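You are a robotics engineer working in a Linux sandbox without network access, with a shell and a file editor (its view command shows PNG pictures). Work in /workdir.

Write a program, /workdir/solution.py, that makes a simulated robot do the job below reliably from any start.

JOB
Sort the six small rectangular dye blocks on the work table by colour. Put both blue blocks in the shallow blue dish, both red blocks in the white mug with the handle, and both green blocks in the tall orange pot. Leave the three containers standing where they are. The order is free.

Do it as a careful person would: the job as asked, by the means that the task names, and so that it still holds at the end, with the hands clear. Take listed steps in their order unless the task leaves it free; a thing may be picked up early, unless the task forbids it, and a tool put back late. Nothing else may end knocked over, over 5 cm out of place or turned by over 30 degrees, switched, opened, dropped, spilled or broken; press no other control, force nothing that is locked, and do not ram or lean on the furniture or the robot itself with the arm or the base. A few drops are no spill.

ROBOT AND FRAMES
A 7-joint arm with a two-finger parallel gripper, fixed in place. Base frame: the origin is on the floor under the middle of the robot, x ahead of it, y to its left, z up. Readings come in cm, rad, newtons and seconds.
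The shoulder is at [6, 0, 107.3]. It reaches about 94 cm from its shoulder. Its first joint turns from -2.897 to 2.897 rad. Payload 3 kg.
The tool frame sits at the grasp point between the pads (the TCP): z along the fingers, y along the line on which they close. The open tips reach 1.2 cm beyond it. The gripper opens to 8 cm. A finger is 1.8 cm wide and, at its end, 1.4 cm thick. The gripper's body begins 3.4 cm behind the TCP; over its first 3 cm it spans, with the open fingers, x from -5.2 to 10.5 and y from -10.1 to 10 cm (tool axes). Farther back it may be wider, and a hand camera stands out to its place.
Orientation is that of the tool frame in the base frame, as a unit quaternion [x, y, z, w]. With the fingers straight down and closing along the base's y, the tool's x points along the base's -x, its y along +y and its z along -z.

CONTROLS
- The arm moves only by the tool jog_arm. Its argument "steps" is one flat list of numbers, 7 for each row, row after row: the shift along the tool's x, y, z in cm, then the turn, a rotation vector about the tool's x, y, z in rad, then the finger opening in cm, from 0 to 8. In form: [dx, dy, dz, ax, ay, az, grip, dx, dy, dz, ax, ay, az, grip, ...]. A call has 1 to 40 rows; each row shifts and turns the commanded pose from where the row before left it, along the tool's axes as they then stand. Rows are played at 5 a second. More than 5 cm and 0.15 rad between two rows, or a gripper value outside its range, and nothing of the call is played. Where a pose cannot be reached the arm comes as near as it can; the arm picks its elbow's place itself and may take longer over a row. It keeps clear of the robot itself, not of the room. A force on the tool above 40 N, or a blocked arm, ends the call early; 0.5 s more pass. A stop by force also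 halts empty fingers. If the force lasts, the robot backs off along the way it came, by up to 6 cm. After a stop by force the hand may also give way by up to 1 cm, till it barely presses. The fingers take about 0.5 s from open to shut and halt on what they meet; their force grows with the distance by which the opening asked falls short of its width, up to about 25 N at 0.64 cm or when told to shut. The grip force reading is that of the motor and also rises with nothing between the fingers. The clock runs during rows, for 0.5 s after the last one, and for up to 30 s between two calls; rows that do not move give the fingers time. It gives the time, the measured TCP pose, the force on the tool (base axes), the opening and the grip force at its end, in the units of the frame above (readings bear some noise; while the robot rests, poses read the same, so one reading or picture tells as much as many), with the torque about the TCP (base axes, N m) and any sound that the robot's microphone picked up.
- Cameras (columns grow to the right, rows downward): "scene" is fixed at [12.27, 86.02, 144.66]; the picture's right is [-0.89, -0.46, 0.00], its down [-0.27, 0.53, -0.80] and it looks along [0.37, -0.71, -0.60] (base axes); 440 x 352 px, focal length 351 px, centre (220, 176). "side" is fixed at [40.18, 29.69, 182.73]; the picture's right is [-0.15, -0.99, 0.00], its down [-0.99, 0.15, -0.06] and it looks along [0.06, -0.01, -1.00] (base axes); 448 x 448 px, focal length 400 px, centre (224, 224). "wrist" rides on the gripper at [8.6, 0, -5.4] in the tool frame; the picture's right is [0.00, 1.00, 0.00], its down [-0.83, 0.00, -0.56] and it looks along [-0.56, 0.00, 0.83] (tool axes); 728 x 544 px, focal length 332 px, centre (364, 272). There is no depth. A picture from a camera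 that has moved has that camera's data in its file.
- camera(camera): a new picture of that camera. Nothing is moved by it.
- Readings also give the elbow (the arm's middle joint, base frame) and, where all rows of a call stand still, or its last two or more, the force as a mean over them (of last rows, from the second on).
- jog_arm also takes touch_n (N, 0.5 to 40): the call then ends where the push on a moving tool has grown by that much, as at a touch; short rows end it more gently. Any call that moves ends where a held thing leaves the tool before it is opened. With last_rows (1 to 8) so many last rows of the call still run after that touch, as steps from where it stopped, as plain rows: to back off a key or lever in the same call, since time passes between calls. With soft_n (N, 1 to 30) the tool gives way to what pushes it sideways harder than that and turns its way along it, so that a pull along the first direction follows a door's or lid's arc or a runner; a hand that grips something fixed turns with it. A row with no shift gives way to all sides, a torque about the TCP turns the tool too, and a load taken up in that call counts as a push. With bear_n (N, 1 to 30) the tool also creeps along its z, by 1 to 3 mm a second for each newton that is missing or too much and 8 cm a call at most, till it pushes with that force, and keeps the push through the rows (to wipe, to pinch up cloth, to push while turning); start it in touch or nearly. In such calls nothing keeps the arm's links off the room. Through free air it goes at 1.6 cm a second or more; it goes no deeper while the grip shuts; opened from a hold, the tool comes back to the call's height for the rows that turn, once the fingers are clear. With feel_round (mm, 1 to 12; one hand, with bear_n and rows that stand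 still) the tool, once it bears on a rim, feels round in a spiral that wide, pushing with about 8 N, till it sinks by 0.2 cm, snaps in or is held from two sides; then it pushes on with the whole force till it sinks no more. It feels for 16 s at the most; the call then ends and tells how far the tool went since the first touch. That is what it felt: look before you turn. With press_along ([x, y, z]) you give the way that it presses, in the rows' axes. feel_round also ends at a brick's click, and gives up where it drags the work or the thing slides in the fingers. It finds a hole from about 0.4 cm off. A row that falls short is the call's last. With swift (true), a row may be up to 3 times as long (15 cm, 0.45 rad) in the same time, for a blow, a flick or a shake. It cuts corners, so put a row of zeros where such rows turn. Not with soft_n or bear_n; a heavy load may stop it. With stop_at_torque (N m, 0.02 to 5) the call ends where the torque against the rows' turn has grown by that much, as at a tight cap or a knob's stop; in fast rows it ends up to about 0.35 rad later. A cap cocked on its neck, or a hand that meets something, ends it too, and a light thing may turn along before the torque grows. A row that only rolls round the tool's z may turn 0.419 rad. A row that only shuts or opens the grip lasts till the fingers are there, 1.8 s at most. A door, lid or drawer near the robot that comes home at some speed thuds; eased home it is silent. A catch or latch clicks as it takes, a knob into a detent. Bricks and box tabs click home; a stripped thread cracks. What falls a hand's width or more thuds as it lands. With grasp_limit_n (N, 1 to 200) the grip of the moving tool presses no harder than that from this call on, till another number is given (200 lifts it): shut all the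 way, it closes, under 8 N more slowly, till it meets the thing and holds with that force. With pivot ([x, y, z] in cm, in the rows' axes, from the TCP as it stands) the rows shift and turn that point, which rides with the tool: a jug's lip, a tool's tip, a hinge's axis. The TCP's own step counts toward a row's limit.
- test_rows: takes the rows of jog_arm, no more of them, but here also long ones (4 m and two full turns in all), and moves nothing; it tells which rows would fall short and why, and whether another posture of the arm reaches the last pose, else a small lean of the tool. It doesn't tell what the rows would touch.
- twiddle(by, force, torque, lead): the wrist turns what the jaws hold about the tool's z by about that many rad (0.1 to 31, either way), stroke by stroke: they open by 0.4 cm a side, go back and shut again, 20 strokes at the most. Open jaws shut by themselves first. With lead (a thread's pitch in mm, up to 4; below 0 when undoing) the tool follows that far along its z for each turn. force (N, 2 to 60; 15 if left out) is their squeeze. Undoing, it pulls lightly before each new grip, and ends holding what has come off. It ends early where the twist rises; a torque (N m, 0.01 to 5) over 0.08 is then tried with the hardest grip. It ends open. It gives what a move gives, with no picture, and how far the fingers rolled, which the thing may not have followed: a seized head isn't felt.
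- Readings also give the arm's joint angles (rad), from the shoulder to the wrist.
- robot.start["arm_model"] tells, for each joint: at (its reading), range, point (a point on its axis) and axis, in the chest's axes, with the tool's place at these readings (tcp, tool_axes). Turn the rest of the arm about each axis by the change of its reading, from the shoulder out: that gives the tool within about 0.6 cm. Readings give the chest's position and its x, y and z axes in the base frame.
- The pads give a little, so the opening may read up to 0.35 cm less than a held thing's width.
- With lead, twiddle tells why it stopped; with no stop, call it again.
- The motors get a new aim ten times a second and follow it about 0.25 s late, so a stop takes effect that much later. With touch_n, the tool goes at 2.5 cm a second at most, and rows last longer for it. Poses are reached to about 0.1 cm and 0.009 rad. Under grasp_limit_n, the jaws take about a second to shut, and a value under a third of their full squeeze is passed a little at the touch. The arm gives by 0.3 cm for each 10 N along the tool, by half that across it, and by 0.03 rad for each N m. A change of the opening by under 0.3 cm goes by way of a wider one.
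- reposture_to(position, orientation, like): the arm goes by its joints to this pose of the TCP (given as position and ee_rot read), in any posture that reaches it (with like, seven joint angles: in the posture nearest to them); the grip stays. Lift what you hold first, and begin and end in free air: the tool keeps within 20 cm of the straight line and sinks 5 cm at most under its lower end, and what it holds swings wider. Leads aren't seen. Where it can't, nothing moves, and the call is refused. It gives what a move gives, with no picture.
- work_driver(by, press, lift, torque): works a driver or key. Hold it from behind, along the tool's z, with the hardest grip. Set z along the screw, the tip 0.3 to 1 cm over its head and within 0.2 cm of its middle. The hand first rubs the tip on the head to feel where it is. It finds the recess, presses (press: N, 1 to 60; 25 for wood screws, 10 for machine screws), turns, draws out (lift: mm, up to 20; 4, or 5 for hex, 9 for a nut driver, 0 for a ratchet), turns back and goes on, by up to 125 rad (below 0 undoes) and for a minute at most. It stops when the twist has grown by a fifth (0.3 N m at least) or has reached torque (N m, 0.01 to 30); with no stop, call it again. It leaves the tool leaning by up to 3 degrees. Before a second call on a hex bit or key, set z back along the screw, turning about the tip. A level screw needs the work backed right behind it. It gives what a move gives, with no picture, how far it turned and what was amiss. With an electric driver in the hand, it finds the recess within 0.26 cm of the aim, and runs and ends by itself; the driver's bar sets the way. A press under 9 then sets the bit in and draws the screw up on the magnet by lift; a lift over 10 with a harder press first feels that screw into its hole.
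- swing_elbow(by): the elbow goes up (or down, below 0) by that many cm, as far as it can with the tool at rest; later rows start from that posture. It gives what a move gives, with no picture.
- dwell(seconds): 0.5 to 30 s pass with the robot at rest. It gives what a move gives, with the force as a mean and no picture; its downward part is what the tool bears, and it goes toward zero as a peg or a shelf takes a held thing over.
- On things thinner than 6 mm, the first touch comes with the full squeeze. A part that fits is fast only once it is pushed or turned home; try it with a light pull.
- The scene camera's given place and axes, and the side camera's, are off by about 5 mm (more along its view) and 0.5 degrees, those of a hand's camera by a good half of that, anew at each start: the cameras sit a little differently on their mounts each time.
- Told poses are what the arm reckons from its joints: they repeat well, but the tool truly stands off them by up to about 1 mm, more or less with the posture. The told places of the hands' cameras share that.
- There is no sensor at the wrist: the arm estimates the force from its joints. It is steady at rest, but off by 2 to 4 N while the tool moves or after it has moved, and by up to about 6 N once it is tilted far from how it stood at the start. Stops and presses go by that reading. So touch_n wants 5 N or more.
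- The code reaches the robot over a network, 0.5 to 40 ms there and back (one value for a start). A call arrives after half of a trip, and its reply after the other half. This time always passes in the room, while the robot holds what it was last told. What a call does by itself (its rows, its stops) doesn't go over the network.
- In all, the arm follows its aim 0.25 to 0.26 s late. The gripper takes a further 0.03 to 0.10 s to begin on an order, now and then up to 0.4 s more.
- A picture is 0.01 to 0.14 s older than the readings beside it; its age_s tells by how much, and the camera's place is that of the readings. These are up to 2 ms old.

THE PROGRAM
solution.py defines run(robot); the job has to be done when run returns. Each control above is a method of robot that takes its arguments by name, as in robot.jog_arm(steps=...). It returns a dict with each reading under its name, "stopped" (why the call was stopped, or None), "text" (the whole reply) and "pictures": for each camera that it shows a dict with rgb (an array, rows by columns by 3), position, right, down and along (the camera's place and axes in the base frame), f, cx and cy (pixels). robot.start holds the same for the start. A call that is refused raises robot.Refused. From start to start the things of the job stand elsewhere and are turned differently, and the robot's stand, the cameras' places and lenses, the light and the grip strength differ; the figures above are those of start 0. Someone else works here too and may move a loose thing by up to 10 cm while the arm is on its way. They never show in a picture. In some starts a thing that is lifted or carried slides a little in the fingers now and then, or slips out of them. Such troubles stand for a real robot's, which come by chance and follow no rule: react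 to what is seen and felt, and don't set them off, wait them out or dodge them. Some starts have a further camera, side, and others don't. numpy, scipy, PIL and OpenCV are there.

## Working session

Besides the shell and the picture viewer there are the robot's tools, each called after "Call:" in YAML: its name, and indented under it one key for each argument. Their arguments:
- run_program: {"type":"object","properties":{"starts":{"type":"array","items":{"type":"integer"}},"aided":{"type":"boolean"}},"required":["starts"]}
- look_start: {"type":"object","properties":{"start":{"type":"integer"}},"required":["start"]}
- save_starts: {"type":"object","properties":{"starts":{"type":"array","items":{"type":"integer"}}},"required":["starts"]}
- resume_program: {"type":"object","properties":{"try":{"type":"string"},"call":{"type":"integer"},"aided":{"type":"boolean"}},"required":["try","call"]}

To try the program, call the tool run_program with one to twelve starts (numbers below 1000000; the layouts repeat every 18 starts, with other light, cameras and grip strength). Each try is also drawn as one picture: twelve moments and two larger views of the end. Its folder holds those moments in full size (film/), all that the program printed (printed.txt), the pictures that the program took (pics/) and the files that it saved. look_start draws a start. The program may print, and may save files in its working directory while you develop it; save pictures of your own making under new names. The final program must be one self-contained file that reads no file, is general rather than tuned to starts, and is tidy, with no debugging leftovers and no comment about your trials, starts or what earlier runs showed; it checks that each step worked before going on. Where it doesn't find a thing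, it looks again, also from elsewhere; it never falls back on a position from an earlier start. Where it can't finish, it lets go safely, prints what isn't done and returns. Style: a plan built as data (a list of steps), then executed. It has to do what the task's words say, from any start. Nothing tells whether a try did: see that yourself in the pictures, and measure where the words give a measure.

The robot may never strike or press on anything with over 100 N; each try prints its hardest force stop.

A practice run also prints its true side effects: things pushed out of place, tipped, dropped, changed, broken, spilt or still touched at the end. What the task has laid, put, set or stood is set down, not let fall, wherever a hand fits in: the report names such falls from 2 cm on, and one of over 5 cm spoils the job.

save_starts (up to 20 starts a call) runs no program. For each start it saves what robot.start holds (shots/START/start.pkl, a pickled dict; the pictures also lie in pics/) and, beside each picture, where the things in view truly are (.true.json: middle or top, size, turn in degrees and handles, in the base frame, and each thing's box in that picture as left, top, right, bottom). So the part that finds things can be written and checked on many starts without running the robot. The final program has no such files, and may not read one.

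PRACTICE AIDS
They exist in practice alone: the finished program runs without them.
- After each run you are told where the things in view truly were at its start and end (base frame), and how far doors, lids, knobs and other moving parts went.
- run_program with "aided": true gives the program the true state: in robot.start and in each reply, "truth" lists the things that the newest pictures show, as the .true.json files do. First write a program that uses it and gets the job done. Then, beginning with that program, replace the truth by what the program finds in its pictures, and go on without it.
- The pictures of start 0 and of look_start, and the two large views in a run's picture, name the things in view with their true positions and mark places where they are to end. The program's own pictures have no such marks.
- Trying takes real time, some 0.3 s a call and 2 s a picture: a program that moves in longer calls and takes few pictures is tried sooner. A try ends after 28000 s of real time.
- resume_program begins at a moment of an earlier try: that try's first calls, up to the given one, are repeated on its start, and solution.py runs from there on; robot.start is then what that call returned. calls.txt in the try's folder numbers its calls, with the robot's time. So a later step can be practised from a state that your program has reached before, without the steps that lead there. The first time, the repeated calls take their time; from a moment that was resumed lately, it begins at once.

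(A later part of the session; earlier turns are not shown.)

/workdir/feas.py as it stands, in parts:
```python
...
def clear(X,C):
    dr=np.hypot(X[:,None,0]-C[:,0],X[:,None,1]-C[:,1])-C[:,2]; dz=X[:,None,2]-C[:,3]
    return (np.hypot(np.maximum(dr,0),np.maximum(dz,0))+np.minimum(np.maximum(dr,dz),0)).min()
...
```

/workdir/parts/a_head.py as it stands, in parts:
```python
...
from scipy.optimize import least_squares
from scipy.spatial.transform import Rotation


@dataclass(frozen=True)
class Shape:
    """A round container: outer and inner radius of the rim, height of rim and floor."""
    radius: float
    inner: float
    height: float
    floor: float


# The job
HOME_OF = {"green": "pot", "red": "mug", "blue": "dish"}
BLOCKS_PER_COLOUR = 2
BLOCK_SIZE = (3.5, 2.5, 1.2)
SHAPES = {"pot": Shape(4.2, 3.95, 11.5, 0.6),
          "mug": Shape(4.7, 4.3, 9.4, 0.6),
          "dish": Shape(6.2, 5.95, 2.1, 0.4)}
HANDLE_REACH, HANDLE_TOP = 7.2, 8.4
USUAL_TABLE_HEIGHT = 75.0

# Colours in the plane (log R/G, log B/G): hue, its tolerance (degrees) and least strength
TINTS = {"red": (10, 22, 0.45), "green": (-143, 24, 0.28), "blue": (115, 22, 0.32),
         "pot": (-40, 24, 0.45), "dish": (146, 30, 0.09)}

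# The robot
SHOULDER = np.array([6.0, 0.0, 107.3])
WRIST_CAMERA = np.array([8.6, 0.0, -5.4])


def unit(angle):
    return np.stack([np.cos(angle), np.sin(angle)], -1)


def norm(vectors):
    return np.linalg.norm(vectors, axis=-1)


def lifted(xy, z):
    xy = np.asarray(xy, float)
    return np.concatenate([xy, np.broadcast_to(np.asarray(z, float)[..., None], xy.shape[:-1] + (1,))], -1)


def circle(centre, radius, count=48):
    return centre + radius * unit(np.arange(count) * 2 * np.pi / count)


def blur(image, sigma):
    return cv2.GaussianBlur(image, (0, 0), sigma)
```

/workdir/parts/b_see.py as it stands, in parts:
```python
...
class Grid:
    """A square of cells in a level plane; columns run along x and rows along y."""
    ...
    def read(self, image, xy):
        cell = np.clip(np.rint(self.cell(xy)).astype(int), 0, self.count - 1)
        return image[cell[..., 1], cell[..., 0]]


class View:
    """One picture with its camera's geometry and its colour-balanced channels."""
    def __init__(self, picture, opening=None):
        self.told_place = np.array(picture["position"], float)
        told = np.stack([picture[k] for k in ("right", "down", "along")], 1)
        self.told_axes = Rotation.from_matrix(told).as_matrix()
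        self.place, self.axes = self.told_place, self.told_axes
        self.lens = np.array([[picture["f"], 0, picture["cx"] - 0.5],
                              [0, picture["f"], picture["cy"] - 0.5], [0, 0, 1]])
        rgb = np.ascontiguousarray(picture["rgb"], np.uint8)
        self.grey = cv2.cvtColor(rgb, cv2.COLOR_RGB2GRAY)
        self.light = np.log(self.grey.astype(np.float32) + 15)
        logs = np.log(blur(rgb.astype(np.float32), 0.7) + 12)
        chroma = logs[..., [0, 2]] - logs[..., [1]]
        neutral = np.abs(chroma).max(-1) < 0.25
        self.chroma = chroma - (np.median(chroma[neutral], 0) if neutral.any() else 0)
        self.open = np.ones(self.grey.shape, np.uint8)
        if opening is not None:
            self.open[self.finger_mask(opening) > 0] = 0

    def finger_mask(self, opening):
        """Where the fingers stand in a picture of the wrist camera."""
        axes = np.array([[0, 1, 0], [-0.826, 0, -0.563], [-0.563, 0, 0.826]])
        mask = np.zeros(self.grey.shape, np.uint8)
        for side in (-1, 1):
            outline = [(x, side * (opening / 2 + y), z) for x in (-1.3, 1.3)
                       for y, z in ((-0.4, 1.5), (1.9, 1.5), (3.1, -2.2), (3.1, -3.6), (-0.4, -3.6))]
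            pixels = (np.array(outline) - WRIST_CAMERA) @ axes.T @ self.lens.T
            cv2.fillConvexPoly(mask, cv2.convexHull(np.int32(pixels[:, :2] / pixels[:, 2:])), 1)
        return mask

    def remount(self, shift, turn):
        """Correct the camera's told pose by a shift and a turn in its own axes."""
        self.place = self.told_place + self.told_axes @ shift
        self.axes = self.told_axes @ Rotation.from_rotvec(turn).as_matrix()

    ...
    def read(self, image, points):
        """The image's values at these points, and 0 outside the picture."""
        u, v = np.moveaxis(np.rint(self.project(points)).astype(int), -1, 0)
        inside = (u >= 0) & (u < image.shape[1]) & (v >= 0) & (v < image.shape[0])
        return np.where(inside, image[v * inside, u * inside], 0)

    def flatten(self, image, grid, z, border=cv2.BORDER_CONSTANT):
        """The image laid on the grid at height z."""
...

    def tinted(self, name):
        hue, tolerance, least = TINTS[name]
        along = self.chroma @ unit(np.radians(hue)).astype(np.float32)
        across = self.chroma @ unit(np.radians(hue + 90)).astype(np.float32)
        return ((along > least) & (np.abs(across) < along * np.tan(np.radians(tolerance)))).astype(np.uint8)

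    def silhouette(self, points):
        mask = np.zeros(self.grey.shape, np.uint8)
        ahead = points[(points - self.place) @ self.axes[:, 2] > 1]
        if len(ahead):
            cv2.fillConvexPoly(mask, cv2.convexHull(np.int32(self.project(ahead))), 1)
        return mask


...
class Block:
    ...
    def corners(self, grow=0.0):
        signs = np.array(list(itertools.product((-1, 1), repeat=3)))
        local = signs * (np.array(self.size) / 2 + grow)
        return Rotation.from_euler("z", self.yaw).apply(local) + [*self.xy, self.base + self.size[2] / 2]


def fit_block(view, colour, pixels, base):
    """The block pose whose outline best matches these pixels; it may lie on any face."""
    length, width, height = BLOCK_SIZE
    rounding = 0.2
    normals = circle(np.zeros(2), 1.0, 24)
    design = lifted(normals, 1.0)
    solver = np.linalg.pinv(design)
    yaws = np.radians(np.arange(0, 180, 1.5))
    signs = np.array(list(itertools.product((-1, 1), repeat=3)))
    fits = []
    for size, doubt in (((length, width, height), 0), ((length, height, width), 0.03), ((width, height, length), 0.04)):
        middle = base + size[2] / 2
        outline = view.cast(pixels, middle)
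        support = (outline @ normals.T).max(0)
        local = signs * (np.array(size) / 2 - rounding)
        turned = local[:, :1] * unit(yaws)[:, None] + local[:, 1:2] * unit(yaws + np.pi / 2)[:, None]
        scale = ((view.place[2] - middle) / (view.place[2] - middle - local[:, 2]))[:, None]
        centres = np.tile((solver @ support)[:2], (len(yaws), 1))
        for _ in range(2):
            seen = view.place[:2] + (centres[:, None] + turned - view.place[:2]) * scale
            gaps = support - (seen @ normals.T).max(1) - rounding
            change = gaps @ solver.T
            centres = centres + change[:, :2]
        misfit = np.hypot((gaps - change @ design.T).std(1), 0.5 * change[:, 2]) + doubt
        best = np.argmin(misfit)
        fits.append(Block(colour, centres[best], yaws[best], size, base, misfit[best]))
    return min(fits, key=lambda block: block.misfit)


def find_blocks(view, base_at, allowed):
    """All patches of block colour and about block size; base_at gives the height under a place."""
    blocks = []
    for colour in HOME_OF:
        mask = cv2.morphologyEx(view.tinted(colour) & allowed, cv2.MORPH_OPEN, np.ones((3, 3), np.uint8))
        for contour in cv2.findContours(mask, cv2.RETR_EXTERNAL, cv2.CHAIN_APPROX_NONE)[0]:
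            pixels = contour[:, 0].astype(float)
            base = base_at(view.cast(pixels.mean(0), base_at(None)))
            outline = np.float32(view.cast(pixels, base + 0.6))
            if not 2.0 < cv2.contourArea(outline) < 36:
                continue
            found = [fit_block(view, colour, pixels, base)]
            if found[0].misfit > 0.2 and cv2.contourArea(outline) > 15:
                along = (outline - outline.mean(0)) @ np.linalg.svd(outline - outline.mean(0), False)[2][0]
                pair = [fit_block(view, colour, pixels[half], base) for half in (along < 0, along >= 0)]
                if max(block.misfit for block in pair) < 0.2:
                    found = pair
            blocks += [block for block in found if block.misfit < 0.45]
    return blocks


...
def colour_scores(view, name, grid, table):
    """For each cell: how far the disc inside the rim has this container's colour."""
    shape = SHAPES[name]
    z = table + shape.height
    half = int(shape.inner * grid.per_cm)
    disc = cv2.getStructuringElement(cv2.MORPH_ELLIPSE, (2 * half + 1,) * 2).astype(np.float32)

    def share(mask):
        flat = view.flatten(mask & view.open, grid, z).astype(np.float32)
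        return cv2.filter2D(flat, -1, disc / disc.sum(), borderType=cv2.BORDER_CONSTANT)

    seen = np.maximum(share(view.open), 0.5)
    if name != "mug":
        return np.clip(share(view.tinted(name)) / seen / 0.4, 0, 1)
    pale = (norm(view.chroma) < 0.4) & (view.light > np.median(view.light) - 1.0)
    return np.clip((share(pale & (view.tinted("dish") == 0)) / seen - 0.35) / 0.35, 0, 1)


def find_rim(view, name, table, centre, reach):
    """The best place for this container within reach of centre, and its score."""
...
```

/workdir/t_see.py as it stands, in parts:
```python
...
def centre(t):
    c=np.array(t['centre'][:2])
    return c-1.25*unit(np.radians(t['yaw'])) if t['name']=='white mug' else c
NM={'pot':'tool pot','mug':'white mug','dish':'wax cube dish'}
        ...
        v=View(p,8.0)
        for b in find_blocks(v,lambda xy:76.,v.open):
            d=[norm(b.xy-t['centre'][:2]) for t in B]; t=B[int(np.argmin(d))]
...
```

View /workdir/v/o.png

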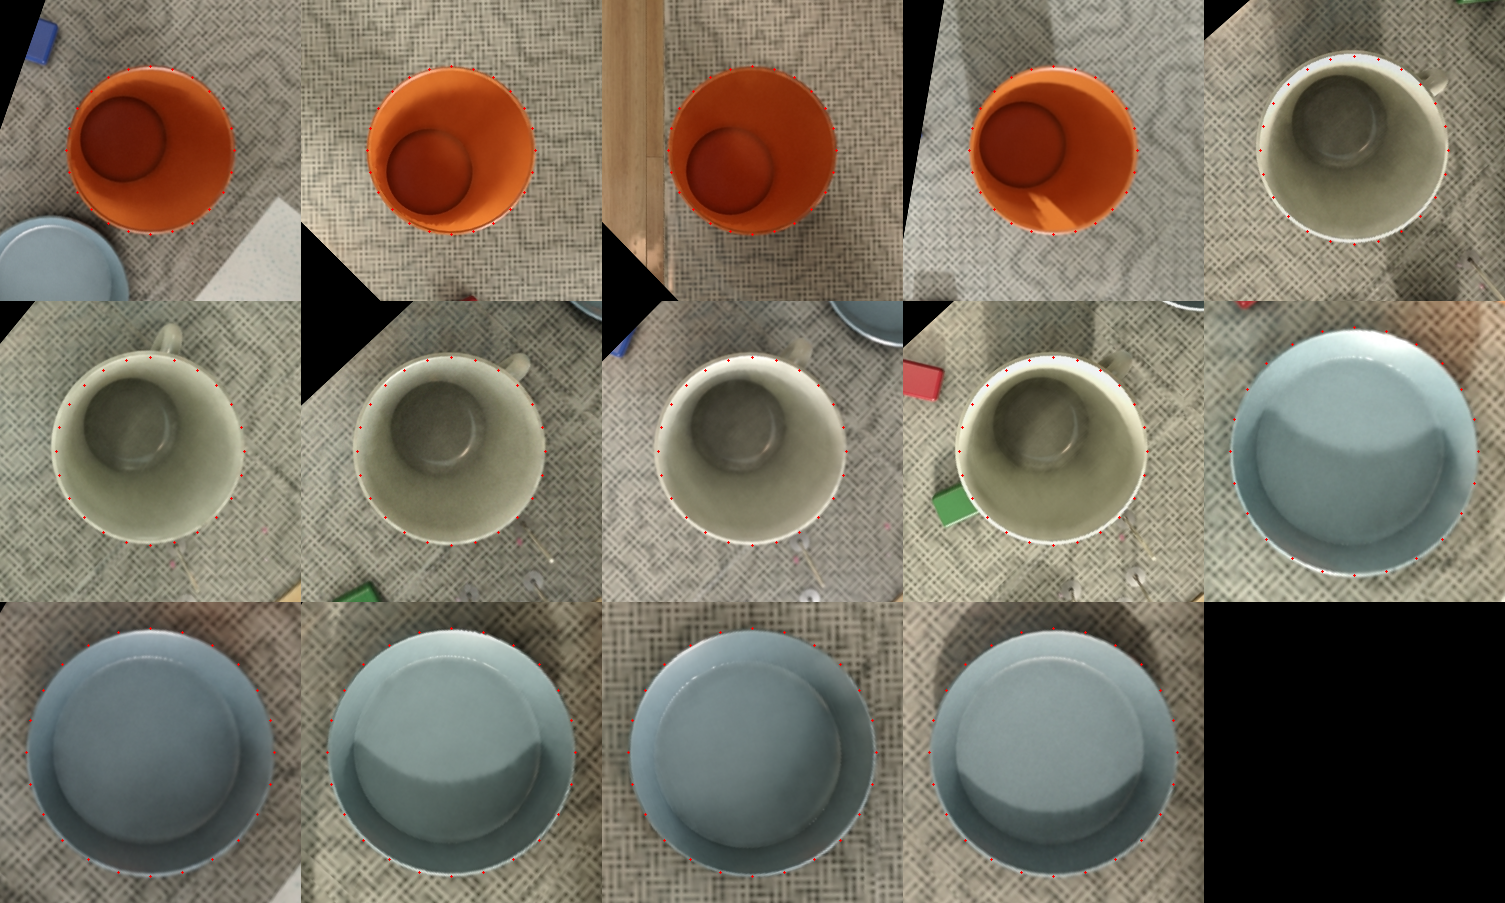

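```bash
cd /workdir; python3 - <<'E'
s=open('parts/a_head.py').read()
s=s.replace('''    """A round container: outer and inner radius of the rim, height of rim and floor."""
    radius: float
    inner: float
    height: float
    floor: float
''','''    """A round container: outer and inner radius and height of its rim, radius and height of its floor."""
    radius: float
    inner: float
    height: float
    floor_radius: float
    floor: float
''').replace('Shape(4.2, 3.95, 11.5, 0.6)','Shape(4.2, 3.95, 11.5, 3.4, 0.6)').replace('Shape(4.7, 4.3, 9.4, 0.6)','Shape(4.7, 4.4, 9.4, 3.3, 0.6)').replace('Shape(6.2, 5.95, 2.1, 0.4)','Shape(6.2, 6.0, 2.1, 4.9, 0.4)')
s=s.replace('''
# The robot
''','''SURE_RIM = {"pot": 0.68, "mug": 0.48, "dish": 0.55}
GOOD_FIT = 0.14

# The robot
''').replace('''WRIST_CAMERA = np.array([8.6, 0.0, -5.4])
''','''WRIST_CAMERA = np.array([8.6, 0.0, -5.4])
YAW_WINDOW = (-1.85, 3.4)
FINGER_TIP = 1.2
# Hand, side box, camera, camera stalk and last link as boxes (x, x, y, y, z, z) in the tool frame
BODY_BOXES = ((-2.1, 2.1, -10.2, 10.2, -4.6, -3.4), (-2.6, 2.6, -10.3, 10.3, -6.4, -4.6),
              (-3.2, 3.2, -10.4, 10.4, -11.0, -6.4), (-5.3, -3.2, -1.8, 1.8, -9.0, -4.0),
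              (7.4, 11.1, -1.5, 1.5, -8.4, -4.6), (3.2, 7.4, -0.8, 0.8, -10.0, -7.0),
              (-4.6, 4.6, -9.5, 9.5, -17.0, -11.0))
# A finger's thickness at some heights along the tool's z
FINGER_Z, FINGER_THICKNESS = (-3.4, -2.3, -0.6, 1.2), (2.6, 2.6, 1.4, 1.4)

# Heights above the table
TRAVEL_HEIGHT = 15.0
OVERVIEW_HEIGHT = 39.0
CLOSE_HEIGHT = 24.5
TOUCH_FORCE = 7.0
''')
open('parts/a_head.py','w').write(s)
s=open('parts/b_see.py').read()
s=s.replace('''        self.open = np.ones(self.grey.shape, np.uint8)
        if opening is not None:
            self.open[self.finger_mask(opening) > 0] = 0

    def finger_mask(self, opening):
        """Where the fingers stand in a picture of the wrist camera."""
        axes = np.array([[0, 1, 0], [-0.826, 0, -0.563], [-0.563, 0, 0.826]])
        mask = np.zeros(self.grey.shape, np.uint8)
        for side in (-1, 1):
            outline = [(x, side * (opening / 2 + y), z) for x in (-1.3, 1.3)
                       for y, z in ((-0.4, 1.5), (1.9, 1.5), (3.1, -2.2), (3.1, -3.6), (-0.4, -3.6))]
            pixels = (np.array(outline) - WRIST_CAMERA) @ axes.T @ self.lens.T
            cv2.fillConvexPoly(mask, cv2.convexHull(np.int32(pixels[:, :2] / pixels[:, 2:])), 1)
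        return mask
''','''        self.tints = {name: self.tinted(*tint) for name, tint in TINTS.items()}
        self.open = np.ones(self.grey.shape, np.uint8)
        for side in (-1, 1) if opening is not None else ():
            finger = [(x, side * (opening / 2 + y), z) for x in (-1.3, 1.3)
                      for y, z in ((-0.4, 1.5), (1.9, 1.5), (3.1, -2.2), (3.1, -3.6), (-0.4, -3.6))]
            self.open &= 1 - self.tool_mask(finger)
        self.bare = self.open

    def tool_mask(self, points):
        """Where these points of the tool frame lie in a picture of the wrist camera."""
        axes = np.array([[0, 1, 0], [-0.826, 0, -0.563], [-0.563, 0, 0.826]])
        pixels = (np.array(points) - WRIST_CAMERA) @ axes.T @ self.lens.T
        hull = cv2.convexHull(np.int32(pixels[:, :2] / pixels[:, 2:]))
        return cv2.fillConvexPoly(np.zeros(self.grey.shape, np.uint8), hull, 1)
''')
s=s.replace('''    def tinted(self, name):
        hue, tolerance, least = TINTS[name]
''','''    def tinted(self, hue, tolerance, least):
''').replace('view.tinted(colour)','view.tints[colour]').replace('view.tinted(name)','view.tints[name]').replace('view.tinted("dish")','view.tints["dish"]')
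s=s.replace('rounding = 0.2\n','rounding, bevel = 0.2, 0.15\n').replace('(seen @ normals.T).max(1) - rounding','(seen @ normals.T).max(1) - rounding + bevel')
s=s.replace('''def find_blocks(view, base_at, allowed):
    """All patches of block colour and about block size; base_at gives the height under a place."""
    blocks = []
''','''def find_blocks(view, base_at, allowed, hidden):
    """All patches of block colour and about block size; base_at gives the height under a place."""
    fringe = cv2.dilate(hidden, np.ones((5, 5), np.uint8), borderValue=1)
    blocks = []
''').replace('''            blocks += [block for block in found if block.misfit < 0.45]
''','''            cut = fringe[contour[:, 0, 1], contour[:, 0, 0]].mean() > 0.08
            blocks += [replace(block, misfit=block.misfit + 0.2 * cut) for block in found if block.misfit < 0.45]
''')
s=s.replace('''    return np.clip((share(pale & (view.tints["dish"] == 0)) / seen - 0.35) / 0.35, 0, 1)
''','''    grain = blur(np.abs(blur(view.light, 0.8) - blur(view.light, 2.0)), 2.0)
    smooth = grain < 0.7 * np.median(grain[pale])
    return (np.clip((share(pale & (view.tints["dish"] == 0)) / seen - 0.3) / 0.3, 0, 1)
            * np.clip(0.6 + share(smooth) / seen, 0, 1))
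''')
s+='''

# ---------------------------------------------------------------- the table and what else stands on it

def match_views(views):
    """Rays of two views that show the same spot, for each view and its nearest neighbours."""
    finder = cv2.SIFT_create(1500, contrastThreshold=0.02)
    spots = []
    for view in views:
        keys, marks = finder.detectAndCompute(view.grey, view.open)
        spots.append((view.rays(np.array([key.pt for key in keys]).reshape(-1, 2) - 0.25), marks))
    places = np.array([view.place for view in views])
    pairs = {tuple(sorted((a, b))) for a in range(len(views)) for b in np.argsort(norm(places - places[a]))[1:6]}
    matches = []
    for a, b in sorted(pairs):
        if min(len(spots[a][0]), len(spots[b][0])) > 1:
            twos = cv2.BFMatcher().knnMatch(spots[a][1], spots[b][1], k=2)
            good = [best for best, next_best in twos if best.distance < 0.75 * next_best.distance]
            matches.append((views[a], spots[a][0][[m.queryIdx for m in good]],
                            views[b], spots[b][0][[m.trainIdx for m in good]]))
    return matches


def fit_mount(matches, table, doubt):
    """The camera's shift and turn on its mount and the table's height that make the views agree.

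    Also returns the matched places on the table. doubt is how far off the given height may be.
    """
    def landings(x):
        turn = Rotation.from_rotvec(x[3:6]).as_matrix()

        def land(view, rays):
            place, rays = view.told_place + view.told_axes @ x[:3], rays @ (view.told_axes @ turn).T
            return place[:2] + rays[:, :2] * (x[6] - place[2]) / np.minimum(rays[:, 2:], -1e-3)

        return np.concatenate([np.stack([land(*match[:2]), land(*match[2:])]) for match in matches], 1)

    def gaps(x):
        return np.subtract(*landings(x))

    starts = [np.r_[np.zeros(6), z] for z in table + np.linspace(-doubt, doubt, 61)]
    x = max(starts, key=lambda start: np.sum(norm(gaps(start)) < 0.8))
    usual, spread = np.r_[np.zeros(6), table], np.r_[[0.3] * 3, [0.005] * 3, doubt]
    for tolerance in (1.5, 0.5, 0.25):
        agree = norm(gaps(x)) < tolerance
        if agree.sum() < 30:
            return None
        weight = 10 * np.sqrt(60 / agree.sum())
        x = least_squares(lambda x: np.r_[gaps(x)[agree].ravel() * weight, (x - usual) / spread], x,
                          loss="soft_l1", x_scale=spread.clip(max=1)).x
    return x[:3], x[3:6], x[6], landings(x)[0][agree]


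def oddness(views, grid, table, on_table):
    """For each view, laid on the table: how much it differs from what the other views show there.

    The flat cloth looks the same from everywhere; whatever stands up does not.
    """
    details, valid = [], []
    for view in views:
        flat = view.flatten(view.light, grid, table, cv2.BORDER_REPLICATE)
        details.append(blur(flat, 0.11 * grid.per_cm) - blur(flat, 0.35 * grid.per_cm))
        near = norm(lifted(grid.places(), table) - view.place) < 42
        seen = cv2.erode(view.flatten(view.bare, grid, table), np.ones((7, 7), np.uint8))
        valid.append((seen > 0) & near & on_table)
    details, valid = np.array(details), np.array(valid)
    weights = valid.astype(np.float32)
    for _ in range(3):
        cloth = (weights * details).sum(0) / (weights.sum(0) + 1e-9)
        power = blur(cloth * cloth, 3)
        likeness = [blur(d * cloth, 3) / np.sqrt(blur(d * d, 3) * power + 1e-10) for d in details]
        weights = valid * np.clip(likeness, 0.05, 1) ** 6
    valid &= valid.sum(0) >= 3
    odd = []
    for detail, seen in zip(details, valid):
        gain = np.clip(blur(detail * cloth * seen, 12) / (blur(cloth * cloth * seen, 12) + 1e-9), 0.5, 1.5)
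        error = blur((detail - gain * cloth) ** 2, 0.8) / (blur((gain * cloth) ** 2, 8) + 1e-5)
        odd.append(np.float32(np.dstack([np.log(np.clip(error, 0.1, 3) / 0.1) / np.log(30) * seen, seen])))
    return odd


LEVELS = np.arange(0.5, 8.1, 0.25)


def solidity(views, grid, table, on_table):
    """For each level and cell: how odd that point looks, from 0 to 1, summed over views, and their number."""
    odd = oddness(views, grid, table, on_table)
    volume = np.zeros((len(LEVELS), grid.count, grid.count, 2), np.float32)
    for layer, level in zip(volume, LEVELS):
        for view, image in zip(views, odd):
            zoom = (view.place[2] - table) / (view.place[2] - table - level)
            warp = np.c_[np.eye(2) * zoom, grid.cell(view.place[:2]) * (1 - zoom)]
            layer += cv2.warpAffine(image, warp, image.shape[:2], flags=cv2.INTER_LINEAR | cv2.WARP_INVERSE_MAP)
    return volume[..., 0], volume[..., 1]
'''
open('parts/b_see.py','w').write(s)
E
cat > parts/c_clutter.py <<'E'


def clutter_heights(total, count, grid):
    """The height of what stands on each cell, from thin poles to broad things."""
    def mean_between(low, high):
        chosen = (LEVELS >= low) & (LEVELS <= high)
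        return total[chosen].sum(0) / (count[chosen].sum(0) + chosen.sum())

    heights = np.zeros(total.shape[1:], np.float32)
    return heights


def handle_sector(total, count, grid, mug):
    """The directions from the mug's middle in which its handle may stand."""
    return np.radians(np.arange(0, 360, 5))
E
cat > parts/d_world.py <<'E'


@dataclass
class World:
    """What the pictures have shown so far."""
    table: float = USUAL_TABLE_HEIGHT
    middle: np.ndarray = None
    outline: np.ndarray = None
    mount: tuple = (np.zeros(3), np.zeros(3))
    matches: list = field(default_factory=list)
    views: list = field(default_factory=list)
    blocks: list = field(default_factory=list)
    containers: dict = field(default_factory=dict)
    unsure: set = field(default_factory=set)

    def calibrate(self, table, doubt):
        fit = fit_mount(self.matches, table, doubt) if self.matches else None
        if fit is None:
            return False
        shift, turn, self.table, spots = fit
        self.mount = (shift, turn)
        crowded = cKDTree(spots).query(spots, 5)[0][:, -1] < 2.5
        self.outline = cv2.convexHull(np.float32(spots[crowded] if crowded.sum() > 20 else spots))[:, 0]
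        for view in self.views:
            view.remount(*self.mount)
        return True

    def inside_table(self, xy):
        """How far these places lie inside the part of the table that has been seen."""
        edges = np.roll(self.outline, -1, 0) - self.outline
        inward = np.stack([-edges[:, 1], edges[:, 0]], 1) / norm(edges)[:, None]
        return (np.asarray(xy) @ inward.T - (inward * self.outline).sum(1)).min(-1)

    def in_dish(self, xy):
        return "dish" in self.containers and norm(xy - self.containers["dish"]) < SHAPES["dish"].floor_radius

    def base_at(self, xy):
        return self.table + (SHAPES["dish"].floor if xy is not None and self.in_dish(xy) else 0)

    def is_home(self, block):
        return HOME_OF[block.colour] == "dish" and self.in_dish(block.xy)

    def rim(self, name, grow=0.0):
        return lifted(circle(self.containers[name], SHAPES[name].radius + grow), self.table + SHAPES[name].height)

    def container_mask(self, view, name):
        shape = SHAPES[name]
        foot = lifted(circle(self.containers[name], shape.floor_radius + 0.6), self.table)
        return view.silhouette(np.vstack([self.rim(name, 0.15), foot]))

    def observe(self, view, holding=False):
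        """Bring containers and blocks up to date with a picture of the wrist camera."""
        view.remount(*self.mount)
        for name in SHAPES:
            self.track_container(view, name)
        covered = 1 - view.open
        if holding:
            covered |= view.tool_mask(list(itertools.product((-3.4, 3.4), (-2.4, 2.4), (-2.0, 3.2))))
        hidden, allowed = covered.copy(), 1 - covered
        for name in self.containers.keys() - {"dish"}:
            hidden |= self.container_mask(view, name)
            allowed &= 1 - view.silhouette(self.rim(name))
        self.track_blocks(view, allowed, hidden)
        for colour in HOME_OF:
            hidden |= cv2.dilate(view.tints[colour], np.ones((5, 5), np.uint8))
        if "dish" in self.containers:
            hidden |= self.container_mask(view, "dish")
        view.bare = 1 - hidden
        self.views.append(view)

    def track_container(self, view, name):
        known = self.containers.get(name)
        search = (self.middle, 48) if known is None or name in self.unsure else (known, 14)
        xy, score = find_rim(view, name, self.table, *search)
        shape = SHAPES[name]

        def share_seen(centre):
            return view.read(view.open, lifted(circle(centre, shape.radius), self.table + shape.height)).mean()

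        if score < SURE_RIM[name] or self.inside_table(xy) < 0:
            if known is not None and share_seen(known) > 0.9 and norm(known - view.place[:2]) < 25:
                self.unsure.add(name)
            return
        moved = known is None or norm(xy - known) > 1.2
        if moved and known is not None:
            self.views.clear()
        if moved or (share_seen(xy) > 0.75 and norm(xy - view.place[:2]) < 18):
            self.containers[name] = xy
        self.unsure.discard(name)

    def track_blocks(self, view, allowed, hidden):
        unmatched = list(self.blocks)
        for seen in sorted(find_blocks(view, self.base_at, allowed, hidden), key=lambda block: block.misfit):
            if self.inside_table(seen.xy) < -3 or not in_working_range(seen.xy):
                continue
            seen.misfit += 0.004 * max(norm(seen.xy - view.place[:2]) - 12, 0)
            same = [block for block in self.blocks if block.colour == seen.colour and norm(block.xy - seen.xy) < 2.2]
            if not same:
                self.blocks.append(seen)
                continue
            block = min(same, key=lambda block: norm(block.xy - seen.xy))
            if block in unmatched:
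                unmatched.remove(block)
                if seen.misfit < max(block.misfit, 0.75 * GOOD_FIT):
                    vars(block).update(vars(seen))
        for block in unmatched:
            core = block.corners(-0.4)
            if view.read(1 - hidden, core).all() and view.read(view.tints[block.colour], core).mean() < 0.4:
                self.blocks.remove(block)

    def views_of(self, site):
        """The latest close pictures around this place."""
        near = [view for view in self.views if norm(view.place[:2] - site) < 30 and 18 < view.place[2] - self.table < 32]
        return near[-18:]

    def room_around(self, site, without=None):
        """The free room around this place, apart from the one block."""
        fine, grid = Grid(site, 20, 10), Grid(site, 28, 4)
        places = grid.places()
        total, count = solidity(self.views_of(site), fine, self.table, self.inside_table(fine.places()) > 0.7)
        clutter = cv2.dilate(clutter_heights(total, count, fine), np.ones((3, 3), np.uint8))
        heights = fine.read(clutter, places) * (np.abs(places - site).max(-1) < 17)
        for name, centre in self.containers.items():
            shape, distance = SHAPES[name], norm(places - centre)
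            if name == "dish":
                wall = np.interp(distance, (shape.floor_radius, shape.inner), (0, shape.height))
            else:
                wall = shape.height * (distance > shape.inner - 0.1)
            heights = np.where(distance < shape.radius + 0.1, wall, heights)
        if "mug" in self.containers:
            offsets = places - self.containers["mug"]
            ring = (norm(offsets) > SHAPES["mug"].radius) & (norm(offsets) < HANDLE_REACH)
            for angle in handle_sector(total, count, fine, self.containers["mug"]):
                handle = ring & (offsets @ unit(angle) > 0) & (np.abs(offsets @ unit(angle + np.pi / 2)) < 0.6)
                heights[handle] = np.maximum(heights[handle], HANDLE_TOP)
        for block in self.blocks:
            if block is not without:
                local = (places - block.xy) @ np.stack([unit(block.yaw), unit(block.yaw + np.pi / 2)], 1)
                under = (np.abs(local) < np.array(block.size[:2]) / 2 + 0.05).all(-1)
                heights[under] = np.maximum(heights[under], block.base + block.size[2] - self.table)
        return Room(grid, self.table, heights)


# ---------------------------------------------------------------- planning poses
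# A pose is (x, y, z, yaw, tilt, roll); all angles 0 is fingers down and closing along the base's y.

class Room:
    """Distances to the things on the table, each taken as solid down to the table."""

    def __init__(self, grid, table, heights):
        self.grid, self.table, self.step = grid, table, 1 / grid.per_cm
        levels = np.arange(0, TRAVEL_HEIGHT, self.step)
        solid = (heights > 0.3) & (levels[:, None, None] < heights + self.step / 2)
        solid[0, 0, 0] = True
        self.distances = np.float32(ndimage.distance_transform_edt(~solid) * self.step)

    def clearance(self, poses, points):
        """For each pose: the least distance of these tool points, with a penalty for those inside a thing."""
        result = []
        for chunk in np.array_split(poses, len(poses) // 100 + 1):
            placed = points @ axes_of(chunk).transpose(0, 2, 1) + chunk[:, None, :3]
            result.append(self.least_distance(placed))
        return np.concatenate(result)

    def least_distance(self, placed):
        cell = np.clip(np.rint(self.grid.cell(placed[..., :2])).astype(int), 0, self.grid.count - 1)
        level = np.clip(np.rint((placed[..., 2] - self.table) / self.step).astype(int), 0, len(self.distances) - 1)
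        distances = self.distances[level, cell[..., 1], cell[..., 0]]
        return distances.min(-1) - 0.1 * np.sqrt((distances == 0).sum(-1))

    def body_clearance(self, poses):
        wrist = wrist_of(poses)[:, None] + WRIST_BALL
        lowest = (BODY_CORNERS @ axes_of(poses)[:, 2].T).min(0) + poses[:, 2] - self.table
        return np.min([self.clearance(poses, BODY), self.least_distance(wrist), 1.5 * lowest], 0)


def box_skin(box, spacing):
    steps = [np.linspace(low, high, int(np.ceil((high - low) / spacing)) + 1) for low, high in np.reshape(box, (3, 2))]
    points = np.stack(np.meshgrid(*steps, indexing="ij"), -1)
    skin = np.ones(points.shape[:3], bool)
    skin[1:-1, 1:-1, :-1] = False
    return points[skin]


BODY = np.vstack([box_skin(box, 0.6 if box[5] > -7 else 1.2) for box in BODY_BOXES])
BODY_CORNERS = np.vstack([box_skin(box, 99) for box in BODY_BOXES])
WRIST_BALL = np.vstack([lifted(circle(0, 6.5 * np.sin(a), 16), -6.5 * np.cos(a)) for a in (0.2, 0.6, 1.0, 1.5)])


def finger_skin(opening):
    points = np.array([(x, opening / 2 + share * np.interp(z, FINGER_Z, FINGER_THICKNESS), z)
                       for x in (-0.95, 0, 0.95) for share in (0, 0.5, 1) for z in np.linspace(-3.4, FINGER_TIP, 14)])
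    return np.vstack([points, points * (1, -1, 1)])


def axes_of(poses):
    return Rotation.from_euler("ZYX", np.asarray(poses)[..., 3:]).as_matrix() * (-1, 1, -1)


def azimuth(xy):
    return np.arctan2(xy[..., 1] - SHOULDER[1], xy[..., 0] - SHOULDER[0])


def in_working_range(xy):
    return 28 < norm(xy - SHOULDER[:2]) < 92


def wrist_of(poses):
    """About where the arm's wrist stands."""
    along = axes_of(poses)[..., 2]
    hub = poses[..., :3] - 20.7 * along
    back = SHOULDER - hub - along * ((SHOULDER - hub) * along).sum(-1, keepdims=True)
    return hub + 8.8 * back / norm(back)[..., None]


def wound(yaw, xy):
    """The same direction as yaw, wound so that it starts from the last joint's limit."""
    least = azimuth(xy) + YAW_WINDOW[0]
    return least + (yaw - least) % (2 * np.pi)


def in_reach(poses):
    return (norm(wrist_of(poses) - SHOULDER) < 70.8) & (poses[..., 3] - azimuth(poses) < YAW_WINDOW[1])


def at_height(pose, z):
    return np.r_[pose[:2], z, pose[3:]]


def camera_pose(xy, z, yaw):
    """A pose with the wrist camera here and looking down as steeply as the arm's reach allows."""
    yaw = azimuth(xy) + np.clip(yaw - azimuth(xy), -1.45, 1.45)
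    for back in np.arange(0, 30, 2.0):
        for tilt in (0.3, 0.15, 0.0):
            pose = np.r_[0, 0, 0, yaw, tilt, 0]
            pose[:3] = lifted(xy - back * unit(azimuth(xy)), z) - axes_of(pose) @ WRIST_CAMERA
            if norm(wrist_of(pose) - SHOULDER) < 69.5:
                return pose
    return pose


def comfort(clearance, enough):
    """Worth of a clearance: it grows up to enough, and falls steeply when things get tight."""
    return np.minimum(clearance, enough) - 2 * np.maximum(0.45 * enough - clearance, 0)


@dataclass
class Option:
    pose: np.ndarray
    opening: float
    clearance: float


def ranked(poses, openings, clearances, worth):
    return [Option(poses[i], openings[i], clearances[i]) for i in np.argsort(-worth) if np.isfinite(worth[i])]


def grasp_options(block, room, yaw_now, failed):
    """Ways to take the block, best first: upright and square where there is room, else leaning or askew."""
    quarter, skew, tilt, shift = np.array(list(itertools.product(
        range(4), np.radians((0, -8, 8, -16, 16)), np.radians(np.arange(-25, 46, 5)), (0, -0.4, 0.4, -0.8, 0.8)))).T
    length, width = np.where(quarter % 2, np.array(block.size[1::-1])[:, None], np.array(block.size[:2])[:, None])
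    yaw = wound(block.yaw + quarter * np.pi / 2 + skew, block.xy)
    drop = FINGER_TIP * np.cos(tilt) + 0.95 * np.abs(np.sin(tilt))
    xy = block.xy + (shift + 0.45 * np.sin(tilt))[:, None] * unit(yaw)
    poses = np.c_[xy, block.base + drop + 0.15, yaw, tilt, 0 * yaw]
    spans = width / np.cos(skew) + (1.9 + 2 * np.abs(shift)) * np.abs(np.tan(skew))
    openings = np.ceil((spans + 1.1) * 4) / 4
    usable = in_reach(poses) & (np.abs(shift) <= length / 2 - 0.8)
    body, fingers = np.full((2, len(poses)), -np.inf)
    if usable.any():
        body[usable] = room.body_clearance(poses[usable])
    for opening in np.unique(openings[usable]):
        chosen = usable & (openings == opening)
        fingers[chosen] = room.clearance(poses[chosen], finger_skin(opening))
    effort = (0.7 * np.abs(tilt) + 2.2 * np.abs(skew) + 0.35 * np.abs(shift) + 0.2 * (width > length)
              + 0.03 * np.abs(yaw - yaw_now))
    for pose in failed:
        effort += 1.0 * (norm(poses[:, 3:5] - pose[3:5]) < 0.4) * (norm(pose[:2] - block.xy) < 3)
    return ranked(poses, openings, np.minimum(body, fingers + 0.2), comfort(body, 1.7) + comfort(fingers, 0.8) - effort)


def release_options(name, centre, room, cargo, yaw_now):
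    """Ways to let go in the container, best first: on the dish's floor, or as deep as the fingers fit."""
    shape = SHAPES[name]
    yaws = azimuth(centre) + np.arange(*YAW_WINDOW, np.radians(10))
    opening = cargo.width + (0.8 if name == "dish" else 0.55)
    if name == "dish":
        tilts = {round(tilt, 2) for tilt in (cargo.tilt, cargo.tilt / 2, 0.0, -0.25, 0.25, 0.5)}
        spots = np.vstack([(0, 0), circle(0, 1.4, 8), circle(0, 2.3, 12)])
        yaw, tilt, spot = np.array(list(itertools.product(yaws, tilts, range(len(spots))))).T
        offsets = spots[spot.astype(int)]
        poses = np.c_[0 * offsets, 0 * yaw, yaw, tilt, 0 * yaw]
        lowest = (np.vstack([cargo.corners, finger_skin(opening)]) @ axes_of(poses)[:, 2].T).min(0)
        poses[:, :2] = centre + offsets - (axes_of(poses) @ cargo.corners.mean(0))[:, :2]
        poses[:, 2] = room.table + shape.floor - lowest
        effort = 1.2 * np.abs(tilt - cargo.tilt) + 0.2 * np.abs(tilt) - 0.25 * norm(offsets)
    else:
        yaw, tilt, depth = np.array(list(itertools.product(
            yaws, (0, -0.2, 0.2, -0.4, 0.4), np.arange(-0.5, 2.1, 0.25)))).T
        poses = np.c_[np.tile(centre, (len(yaw), 1)), room.table + shape.height - depth, yaw, tilt, 0 * yaw]
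        poses[:, :2] -= (axes_of(poses) @ cargo.corners.mean(0))[:, :2] / 2
        effort = 1.5 * np.abs(tilt) - 0.25 * depth
    body = room.body_clearance(poses)
    edges = np.vstack([(a + b) / 2 for a, b in itertools.combinations_with_replacement(cargo.corners, 2)])
    fingers = room.clearance(poses, np.vstack([finger_skin(opening), edges]))
    worth = comfort(body, 1.5) + 2 * comfort(fingers, 0.55) - effort - 0.03 * np.abs(yaw - yaw_now)
    worth[~in_reach(poses)] = -np.inf
    return ranked(poses, np.full(len(poses), opening), np.minimum(body, fingers + 0.2), worth)


def carry_route(world, start, goal, name):
    """A place to pass so that the block stays over the table and away from the other containers."""
    vias = np.vstack([(start + goal) / 2, Grid((start + goal) / 2, 24, 0.34).places().reshape(-1, 2)])
    vias = vias[norm(vias - SHOULDER[:2]) <= max(norm(start - SHOULDER[:2]), norm(goal - SHOULDER[:2]), 74)]
    cost = 0
    for end in (start, goal):
        points = vias[:, None] + np.linspace(0, 1, 20)[:, None] * (end - vias)[:, None]
        risk = 1 + 4 * np.clip(1 - world.inside_table(points) / 9, 0, 2)
        for other, centre in world.containers.items():
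            if other != name:
                gap = norm(points - centre) - SHAPES[other].radius
                risk += (3 if other == "dish" else 15) * np.clip(1 - gap / 6, 0, 1.5)
        cost = cost + risk.mean(1) * norm(end - vias)
    return vias[np.argmin(cost)]
E
cat > parts/e_act.py <<'E'


# ---------------------------------------------------------------- moving

class Setback(Exception):
    """A step did not work out."""


class Arm:
    """Turns poses into rows for jog_arm and keeps the latest readings."""

    def __init__(self, robot):
        self.robot, self.reading = robot, robot.start
        self.opening = min(float(robot.start["grip_width"]), 8.0)
        self.aim = np.zeros(6)
        self.aim = self.pose

    @property
    def pose(self):
        angles = Rotation.from_matrix(Rotation.from_quat(self.reading["ee_rot"]).as_matrix() * (-1, 1, -1)).as_euler("ZYX")
        angles[0] += 2 * np.pi * round((self.aim[3] - angles[0]) / (2 * np.pi))
        return np.r_[self.reading["position"], angles]

    @property
    def width(self):
        return self.reading["grip_width"]

    def rows(self, way, stride, turn):
        poses = [self.aim]
        for goal in way:
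            change = goal - poses[-1]
            count = int(max(norm(change[:3]) / stride, np.abs(change[3:]).sum() / turn)) + 1
            poses += list(np.linspace(poses[-1], goal, count + 1)[1:])
        return [[*(b[:3] - a[:3]) @ axes_of(a), *Rotation.from_matrix(axes_of(a).T @ axes_of(b)).as_rotvec(), self.opening]
                for a, b in zip(poses, poses[1:])]

    def can_follow(self, way):
        rows = self.rows(way, 12.0, 0.4)
        return "would fall short" not in self.robot.test_rows(steps=np.ravel(rows[:40]).tolist())

    def follow(self, way, stride=4.0, guarded=False, rest=0):
        """Go through these poses and rest for some rows; tells whether the arm got there unstopped."""
        rows = self.rows(way, stride, 0.13) + [[0] * 6 + [self.opening]] * rest
        limits = {"touch_n": TOUCH_FORCE} if guarded else {}
        for first in range(0, len(rows), 40):
            self.reading = self.robot.jog_arm(steps=np.ravel(rows[first:first + 40]).tolist(), **limits)
            self.aim = way[-1] if first + 40 >= len(rows) and not self.reading["stopped"] else self.aim
            if self.reading["stopped"]:
                self.aim = self.pose
                return False
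            if first + 40 < len(rows):
                self.aim = np.r_[self.aim[:3], self.pose[3:]]
        error = self.pose - self.aim
        arrived = norm(error[:3]) < 1.0 and norm(error[3:]) < 0.06
        self.aim = self.aim + error * (0.5 if arrived else 1.0)
        return arrived

    def grip(self, opening):
        self.opening = float(opening)
        self.reading = self.robot.jog_arm(steps=[0.0] * 6 + [self.opening])

    def picture(self):
        return View(self.robot.camera(camera="wrist")["pictures"]["wrist"], self.width)
E
python3 - <<'E'
s=open('/workdir/parts/e_act.py').read()
a=s.index('    def rows(self'); b=s.index('    def grip(self')
s=s[:a]+'''    def stations(self, way, stride, turn):
        """The commanded pose and the poses after it along the way, no farther apart than stride and turn."""
        poses = [self.aim]
        for goal in way:
            change = goal - poses[-1]
            count = int(max(norm(change[:3]) / stride, np.abs(change[3:]).sum() / turn)) + 1
            poses += list(np.linspace(poses[-1], goal, count + 1)[1:])
        return poses

    def steps(self, poses):
        rows = [[*(b[:3] - a[:3]) @ axes_of(a), *Rotation.from_matrix(axes_of(a).T @ axes_of(b)).as_rotvec(), self.opening]
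                for a, b in zip(poses, poses[1:])]
        return np.ravel(rows).tolist()

    def can_follow(self, way):
        return "would fall short" not in self.robot.test_rows(steps=self.steps(self.stations(way, 10.0, 0.35)[:41]))

    def follow(self, way, stride=4.0, guarded=False, rest=0):
        """Go through these poses and rest for some rows; tells whether the arm got there unstopped."""
        poses = self.stations(list(way) + [way[-1]] * rest, stride, 0.13)
        limits = {"touch_n": TOUCH_FORCE} if guarded else {}
        for first in range(0, len(poses) - 1, 40):
            part = poses[first:first + 41]
            self.reading = self.robot.jog_arm(steps=self.steps(part), **limits)
            self.aim = part[len(part) // 2] if self.reading["stopped"] else part[-1]
            if self.reading["stopped"]:
                self.aim = self.pose
                return False
        error = self.pose - self.aim
        arrived = norm(error[:3]) < 1.0 and norm(error[3:]) < 0.06
        self.aim = self.aim + error * (0.5 if arrived else 1.0)
        return arrived

'''+s[b:]
s+='''

@dataclass
class Cargo:
    """The block in the fingers: its corners in the tool frame, and the pose that it was taken in."""
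    colour: str
    corners: np.ndarray
    width: float
    taken_at: np.ndarray

    @property
    def tilt(self):
        return self.taken_at[4]


# ---------------------------------------------------------------- the steps of the job

class Sorter:
    def __init__(self, robot):
        self.robot, self.arm, self.world = robot, Arm(robot), World()
        self.cargo = None
        self.felt_table = False
        self.failed_grasps = []
        self.sunk = dict.fromkeys(HOME_OF, 0)

    # Moving and looking

    @property
    def travel_z(self):
        return self.world.table + TRAVEL_HEIGHT

    def way_to(self, goal, via=None):
        """Straight up out of the things, then over them to the goal, round the shoulder and not past it."""
        start = at_height(self.arm.aim, max(self.arm.aim[2], self.travel_z))
        middle = (start + goal) / 2
        if via is not None:
            share = norm(via - start[:2]) / (norm(via - start[:2]) + norm(via - goal[:2]) + 1e-6)
            middle = np.r_[via, start[2], start[3:] + share * (goal[3:] - start[3:])]
        elif norm(middle[:2] - SHOULDER[:2]) < 36:
            middle[:2] = SHOULDER[:2] + 36 * unit((azimuth(start) + azimuth(goal)) / 2)
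        return [start, middle, goal]

    def travel(self, goal, via=None):
        arrived = self.arm.follow(self.way_to(goal, via), 2.5 if self.cargo else 4.0, rest=3)
        self.check_cargo()
        return arrived

    def check_cargo(self):
        if self.cargo and self.arm.width < 0.8:
            raise Setback(f"the {self.cargo.colour} block slipped out of the fingers")

    def look(self):
        view = self.arm.picture()
        self.world.observe(view, holding=self.cargo is not None)
        return view

    def go_to_view(self, xy, height, yaw):
        pose = camera_pose(xy, self.world.table + height, yaw)
        self.travel(at_height(pose, max(pose[2], self.travel_z)))

    def look_down(self, xy, height=CLOSE_HEIGHT + 2):
        self.go_to_view(xy, height, self.arm.aim[3])
        return self.look()

    def look_around(self, site):
        """Close pictures of a place from four sides."""
        for side, yaw in ((1.9, -0.9), (2.8, -0.3), (-2.8, 0.3), (-1.9, 0.9), (-0.7, 1.4)):
            self.go_to_view(site + 11 * unit(azimuth(site) + side), CLOSE_HEIGHT, azimuth(site) + yaw)
            self.look()

    def pictures_from(self, stands, height):
        views = []
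        for xy, yaw in stands:
            self.go_to_view(xy, height, yaw)
            views.append(self.arm.picture())
        return views

    def sweep_stands(self):
        """Camera places along the row of things, out on its near side and back on its far side."""
        world = self.world
        blocks = [block.xy for block in world.blocks if block.misfit < 2 * GOOD_FIT and norm(block.xy - world.middle) < 45]
        self.visited = getattr(self, "visited", []) + blocks + list(world.containers.values())
        places = np.array(self.visited or [world.middle])
        middle, outward = places.mean(0), azimuth(places.mean(0))
        if len(places) >= 5:
            across = np.linalg.svd(places - middle)[2][1]
            outward = np.arctan2(*(across * np.sign(across @ unit(outward)))[::-1])
        along, out = unit(outward + np.pi / 2), unit(outward)
        s, t = (places - middle) @ along, (places - middle) @ out
        spots = np.linspace(s.min() - 3, s.max() + 3, max(3, int((s.max() - s.min() + 6) / 13) + 2))
        near = [(middle + (spot - 3) * along + (t.min() + 1) * out, outward + 1.1) for spot in spots]
        far = [(middle + (spot + 3) * along + (t.max() - 1) * out, outward - 1.3) for spot in spots[::-1]]
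        return near + far

    # Steps

    def overview(self):
        """Find the work from the fixed cameras, then measure the table and find the things from above."""
        world = self.world
        hints = []
        for camera, picture in self.robot.start["pictures"].items():
            view = View(picture, self.arm.width if camera == "wrist" else None)
            found = find_blocks(view, world.base_at, view.open, 1 - view.open)
            hints += [block.xy for block in found if block.misfit < 0.3 and in_working_range(block.xy)]
        if hints:
            near = norm(np.array(hints)[:, None] - hints) < 35
            world.middle = np.array(hints)[near[np.argmax(near.sum(1))]].mean(0)
        else:
            world.middle = SHOULDER[:2] + 58 * unit(0.0)
        heading = azimuth(world.middle)
        radius = np.clip(norm(world.middle - SHOULDER[:2]) - 6, 42, 58)
        views = []
        for turns in ((0.35, 0.0, -0.35), (-0.75, 0.75), (1.15, -1.15)):
            stands = [(SHOULDER[:2] + radius * unit(heading + turn), heading - turn / 2) for turn in turns
                      if abs(heading + turn) < 1.5]
            views += self.pictures_from(stands, OVERVIEW_HEIGHT)
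            if self.digest(views, views, 15.0) and len(world.containers) == len(SHAPES) and len(world.blocks) >= 4:
                break
        if world.outline is None:
            raise Setback("the table was not found")
        self.overviews = views

    def digest(self, views, for_calibration, doubt):
        self.world.matches = match_views(for_calibration)
        if not self.world.calibrate(self.world.table, doubt):
            return False
        for view in views:
            self.world.observe(view)
        return True

    def survey(self):
        """Pass close over all things, to calibrate the camera and to see what stands near them."""
        views = self.pictures_from(self.sweep_stands(), CLOSE_HEIGHT)
        if not self.digest(views, self.overviews + views, 3.0):
            raise Setback("the close pictures do not agree")
'''
open('/workdir/parts/e_act.py','w').write(s)
s=open('/workdir/parts/a_head.py').read()
s=s.replace('from scipy.spatial.transform','from scipy.spatial import cKDTree\nfrom scipy.spatial.transform')
open('/workdir/parts/a_head.py','w').write(s)
E
cat > parts/z_survey.py <<'E'


def run(robot):
    import json, time
    allT={}
    cam=robot.camera
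    class R:
        def __getattr__(s,n): return getattr(robot,n)
        def camera(s,**k):
            r=cam(**k)
            log.append((r['grip_width'],r.get('truth',[])))
            return r
    log=[]
    s=Sorter(R()); w=s.world
    for f in (s.overview,s.survey):
        t=time.process_time(); f()
        print(f.__name__,round(time.process_time()-t,1),round(w.table,2),w.mount[0].round(2),len(w.blocks),len(w.containers),w.unsure)
    far=max([b for b in w.blocks if b.misfit<.2],key=lambda b:w.inside_table(b.xy)-.3*norm(b.xy-w.containers['mug']))
    s.look_around(far.xy)
    json.dump(log,open('truth.json','w'))
E
cat parts/a_head.py parts/b_see.py parts/c_clutter.py parts/d_world.py parts/e_act.py > see.py; cat see.py parts/z_survey.py > solution.py; python3 -c "
import see; print(len(see.BODY))"
sed -i 's/v.open):/v.open,1-v.open):/; s/1.25\*unit/1.1*unit/' t_see.py; python3 t_see.py
```

```text
3238
49.53161907196045
0 0.05 256 pos [0.07 0.15 0.2 ] yaw [1.  2.5 4. ] nonflat 0
0.05 0.08 87 pos [0.07 0.15 0.2 ] yaw [1.  3.9 5. ] nonflat 0
0.08 0.12 5 pos [0.1  0.16 0.17] yaw [2.  4.4 5. ] nonflat 0
0.12 0.2 1 pos [0.14 0.14 0.14] yaw [7.5 7.5 7.5] nonflat 1
0.2 0.45 56 pos [0.22 1.36 1.65] yaw [ 4.2 83.2 87.5] nonflat 15
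pot true scores [0.92 0.93 0.96] err [0.1  0.2  0.24] partial err [0.13 0.25 0.25] missed 0 of 22
[[0.56, 28.91, 0.0, 13.0, 11.0, 78.1, 44.6], [0.39, 10.06, 0.0, 13.0, 6.0, 69.75, 20.3], [0.37, 6.51, 0.31, 5.0, 1.0, 65.62, 24.42], [0.37, 8.17, 0.31, 15.0, 1.0, 52.57, -36.53]]
mug true scores [0.5  0.53 0.69] err [0.17 0.27 0.29] partial err [0.18 0.27 0.83] missed 0 of 42
[[0.44, 28.17, 0.0, 13.0, 12.0, 66.4, 61.95], [0.42, 17.28, 0.31, 5.0, 8.0, 60.02, 51.27], [0.4, 22.33, 0.0, 1.0, 4.0, 72.6, 57.57], [0.4, 29.52, 0.0, 0.0, 4.0, 75.92, 62.42]]
dish true scores [0.78 0.79 0.84] err [0.1  0.17 0.19] partial err [0.1  0.26 0.57] missed 0 of 40
[[0.45, 1.27, 0.35, 15.0, 9.0, 69.12, -18.73], [0.29, 1.81, 0.29, 15.0, 5.0, 68.67, -21.78], [0.23, 2.79, 0.23, 7.0, 10.0, 60.87, 36.62], [0.22, 2.77, 0.4, 17.0, 10.0, 60.28, 33.7]]
```

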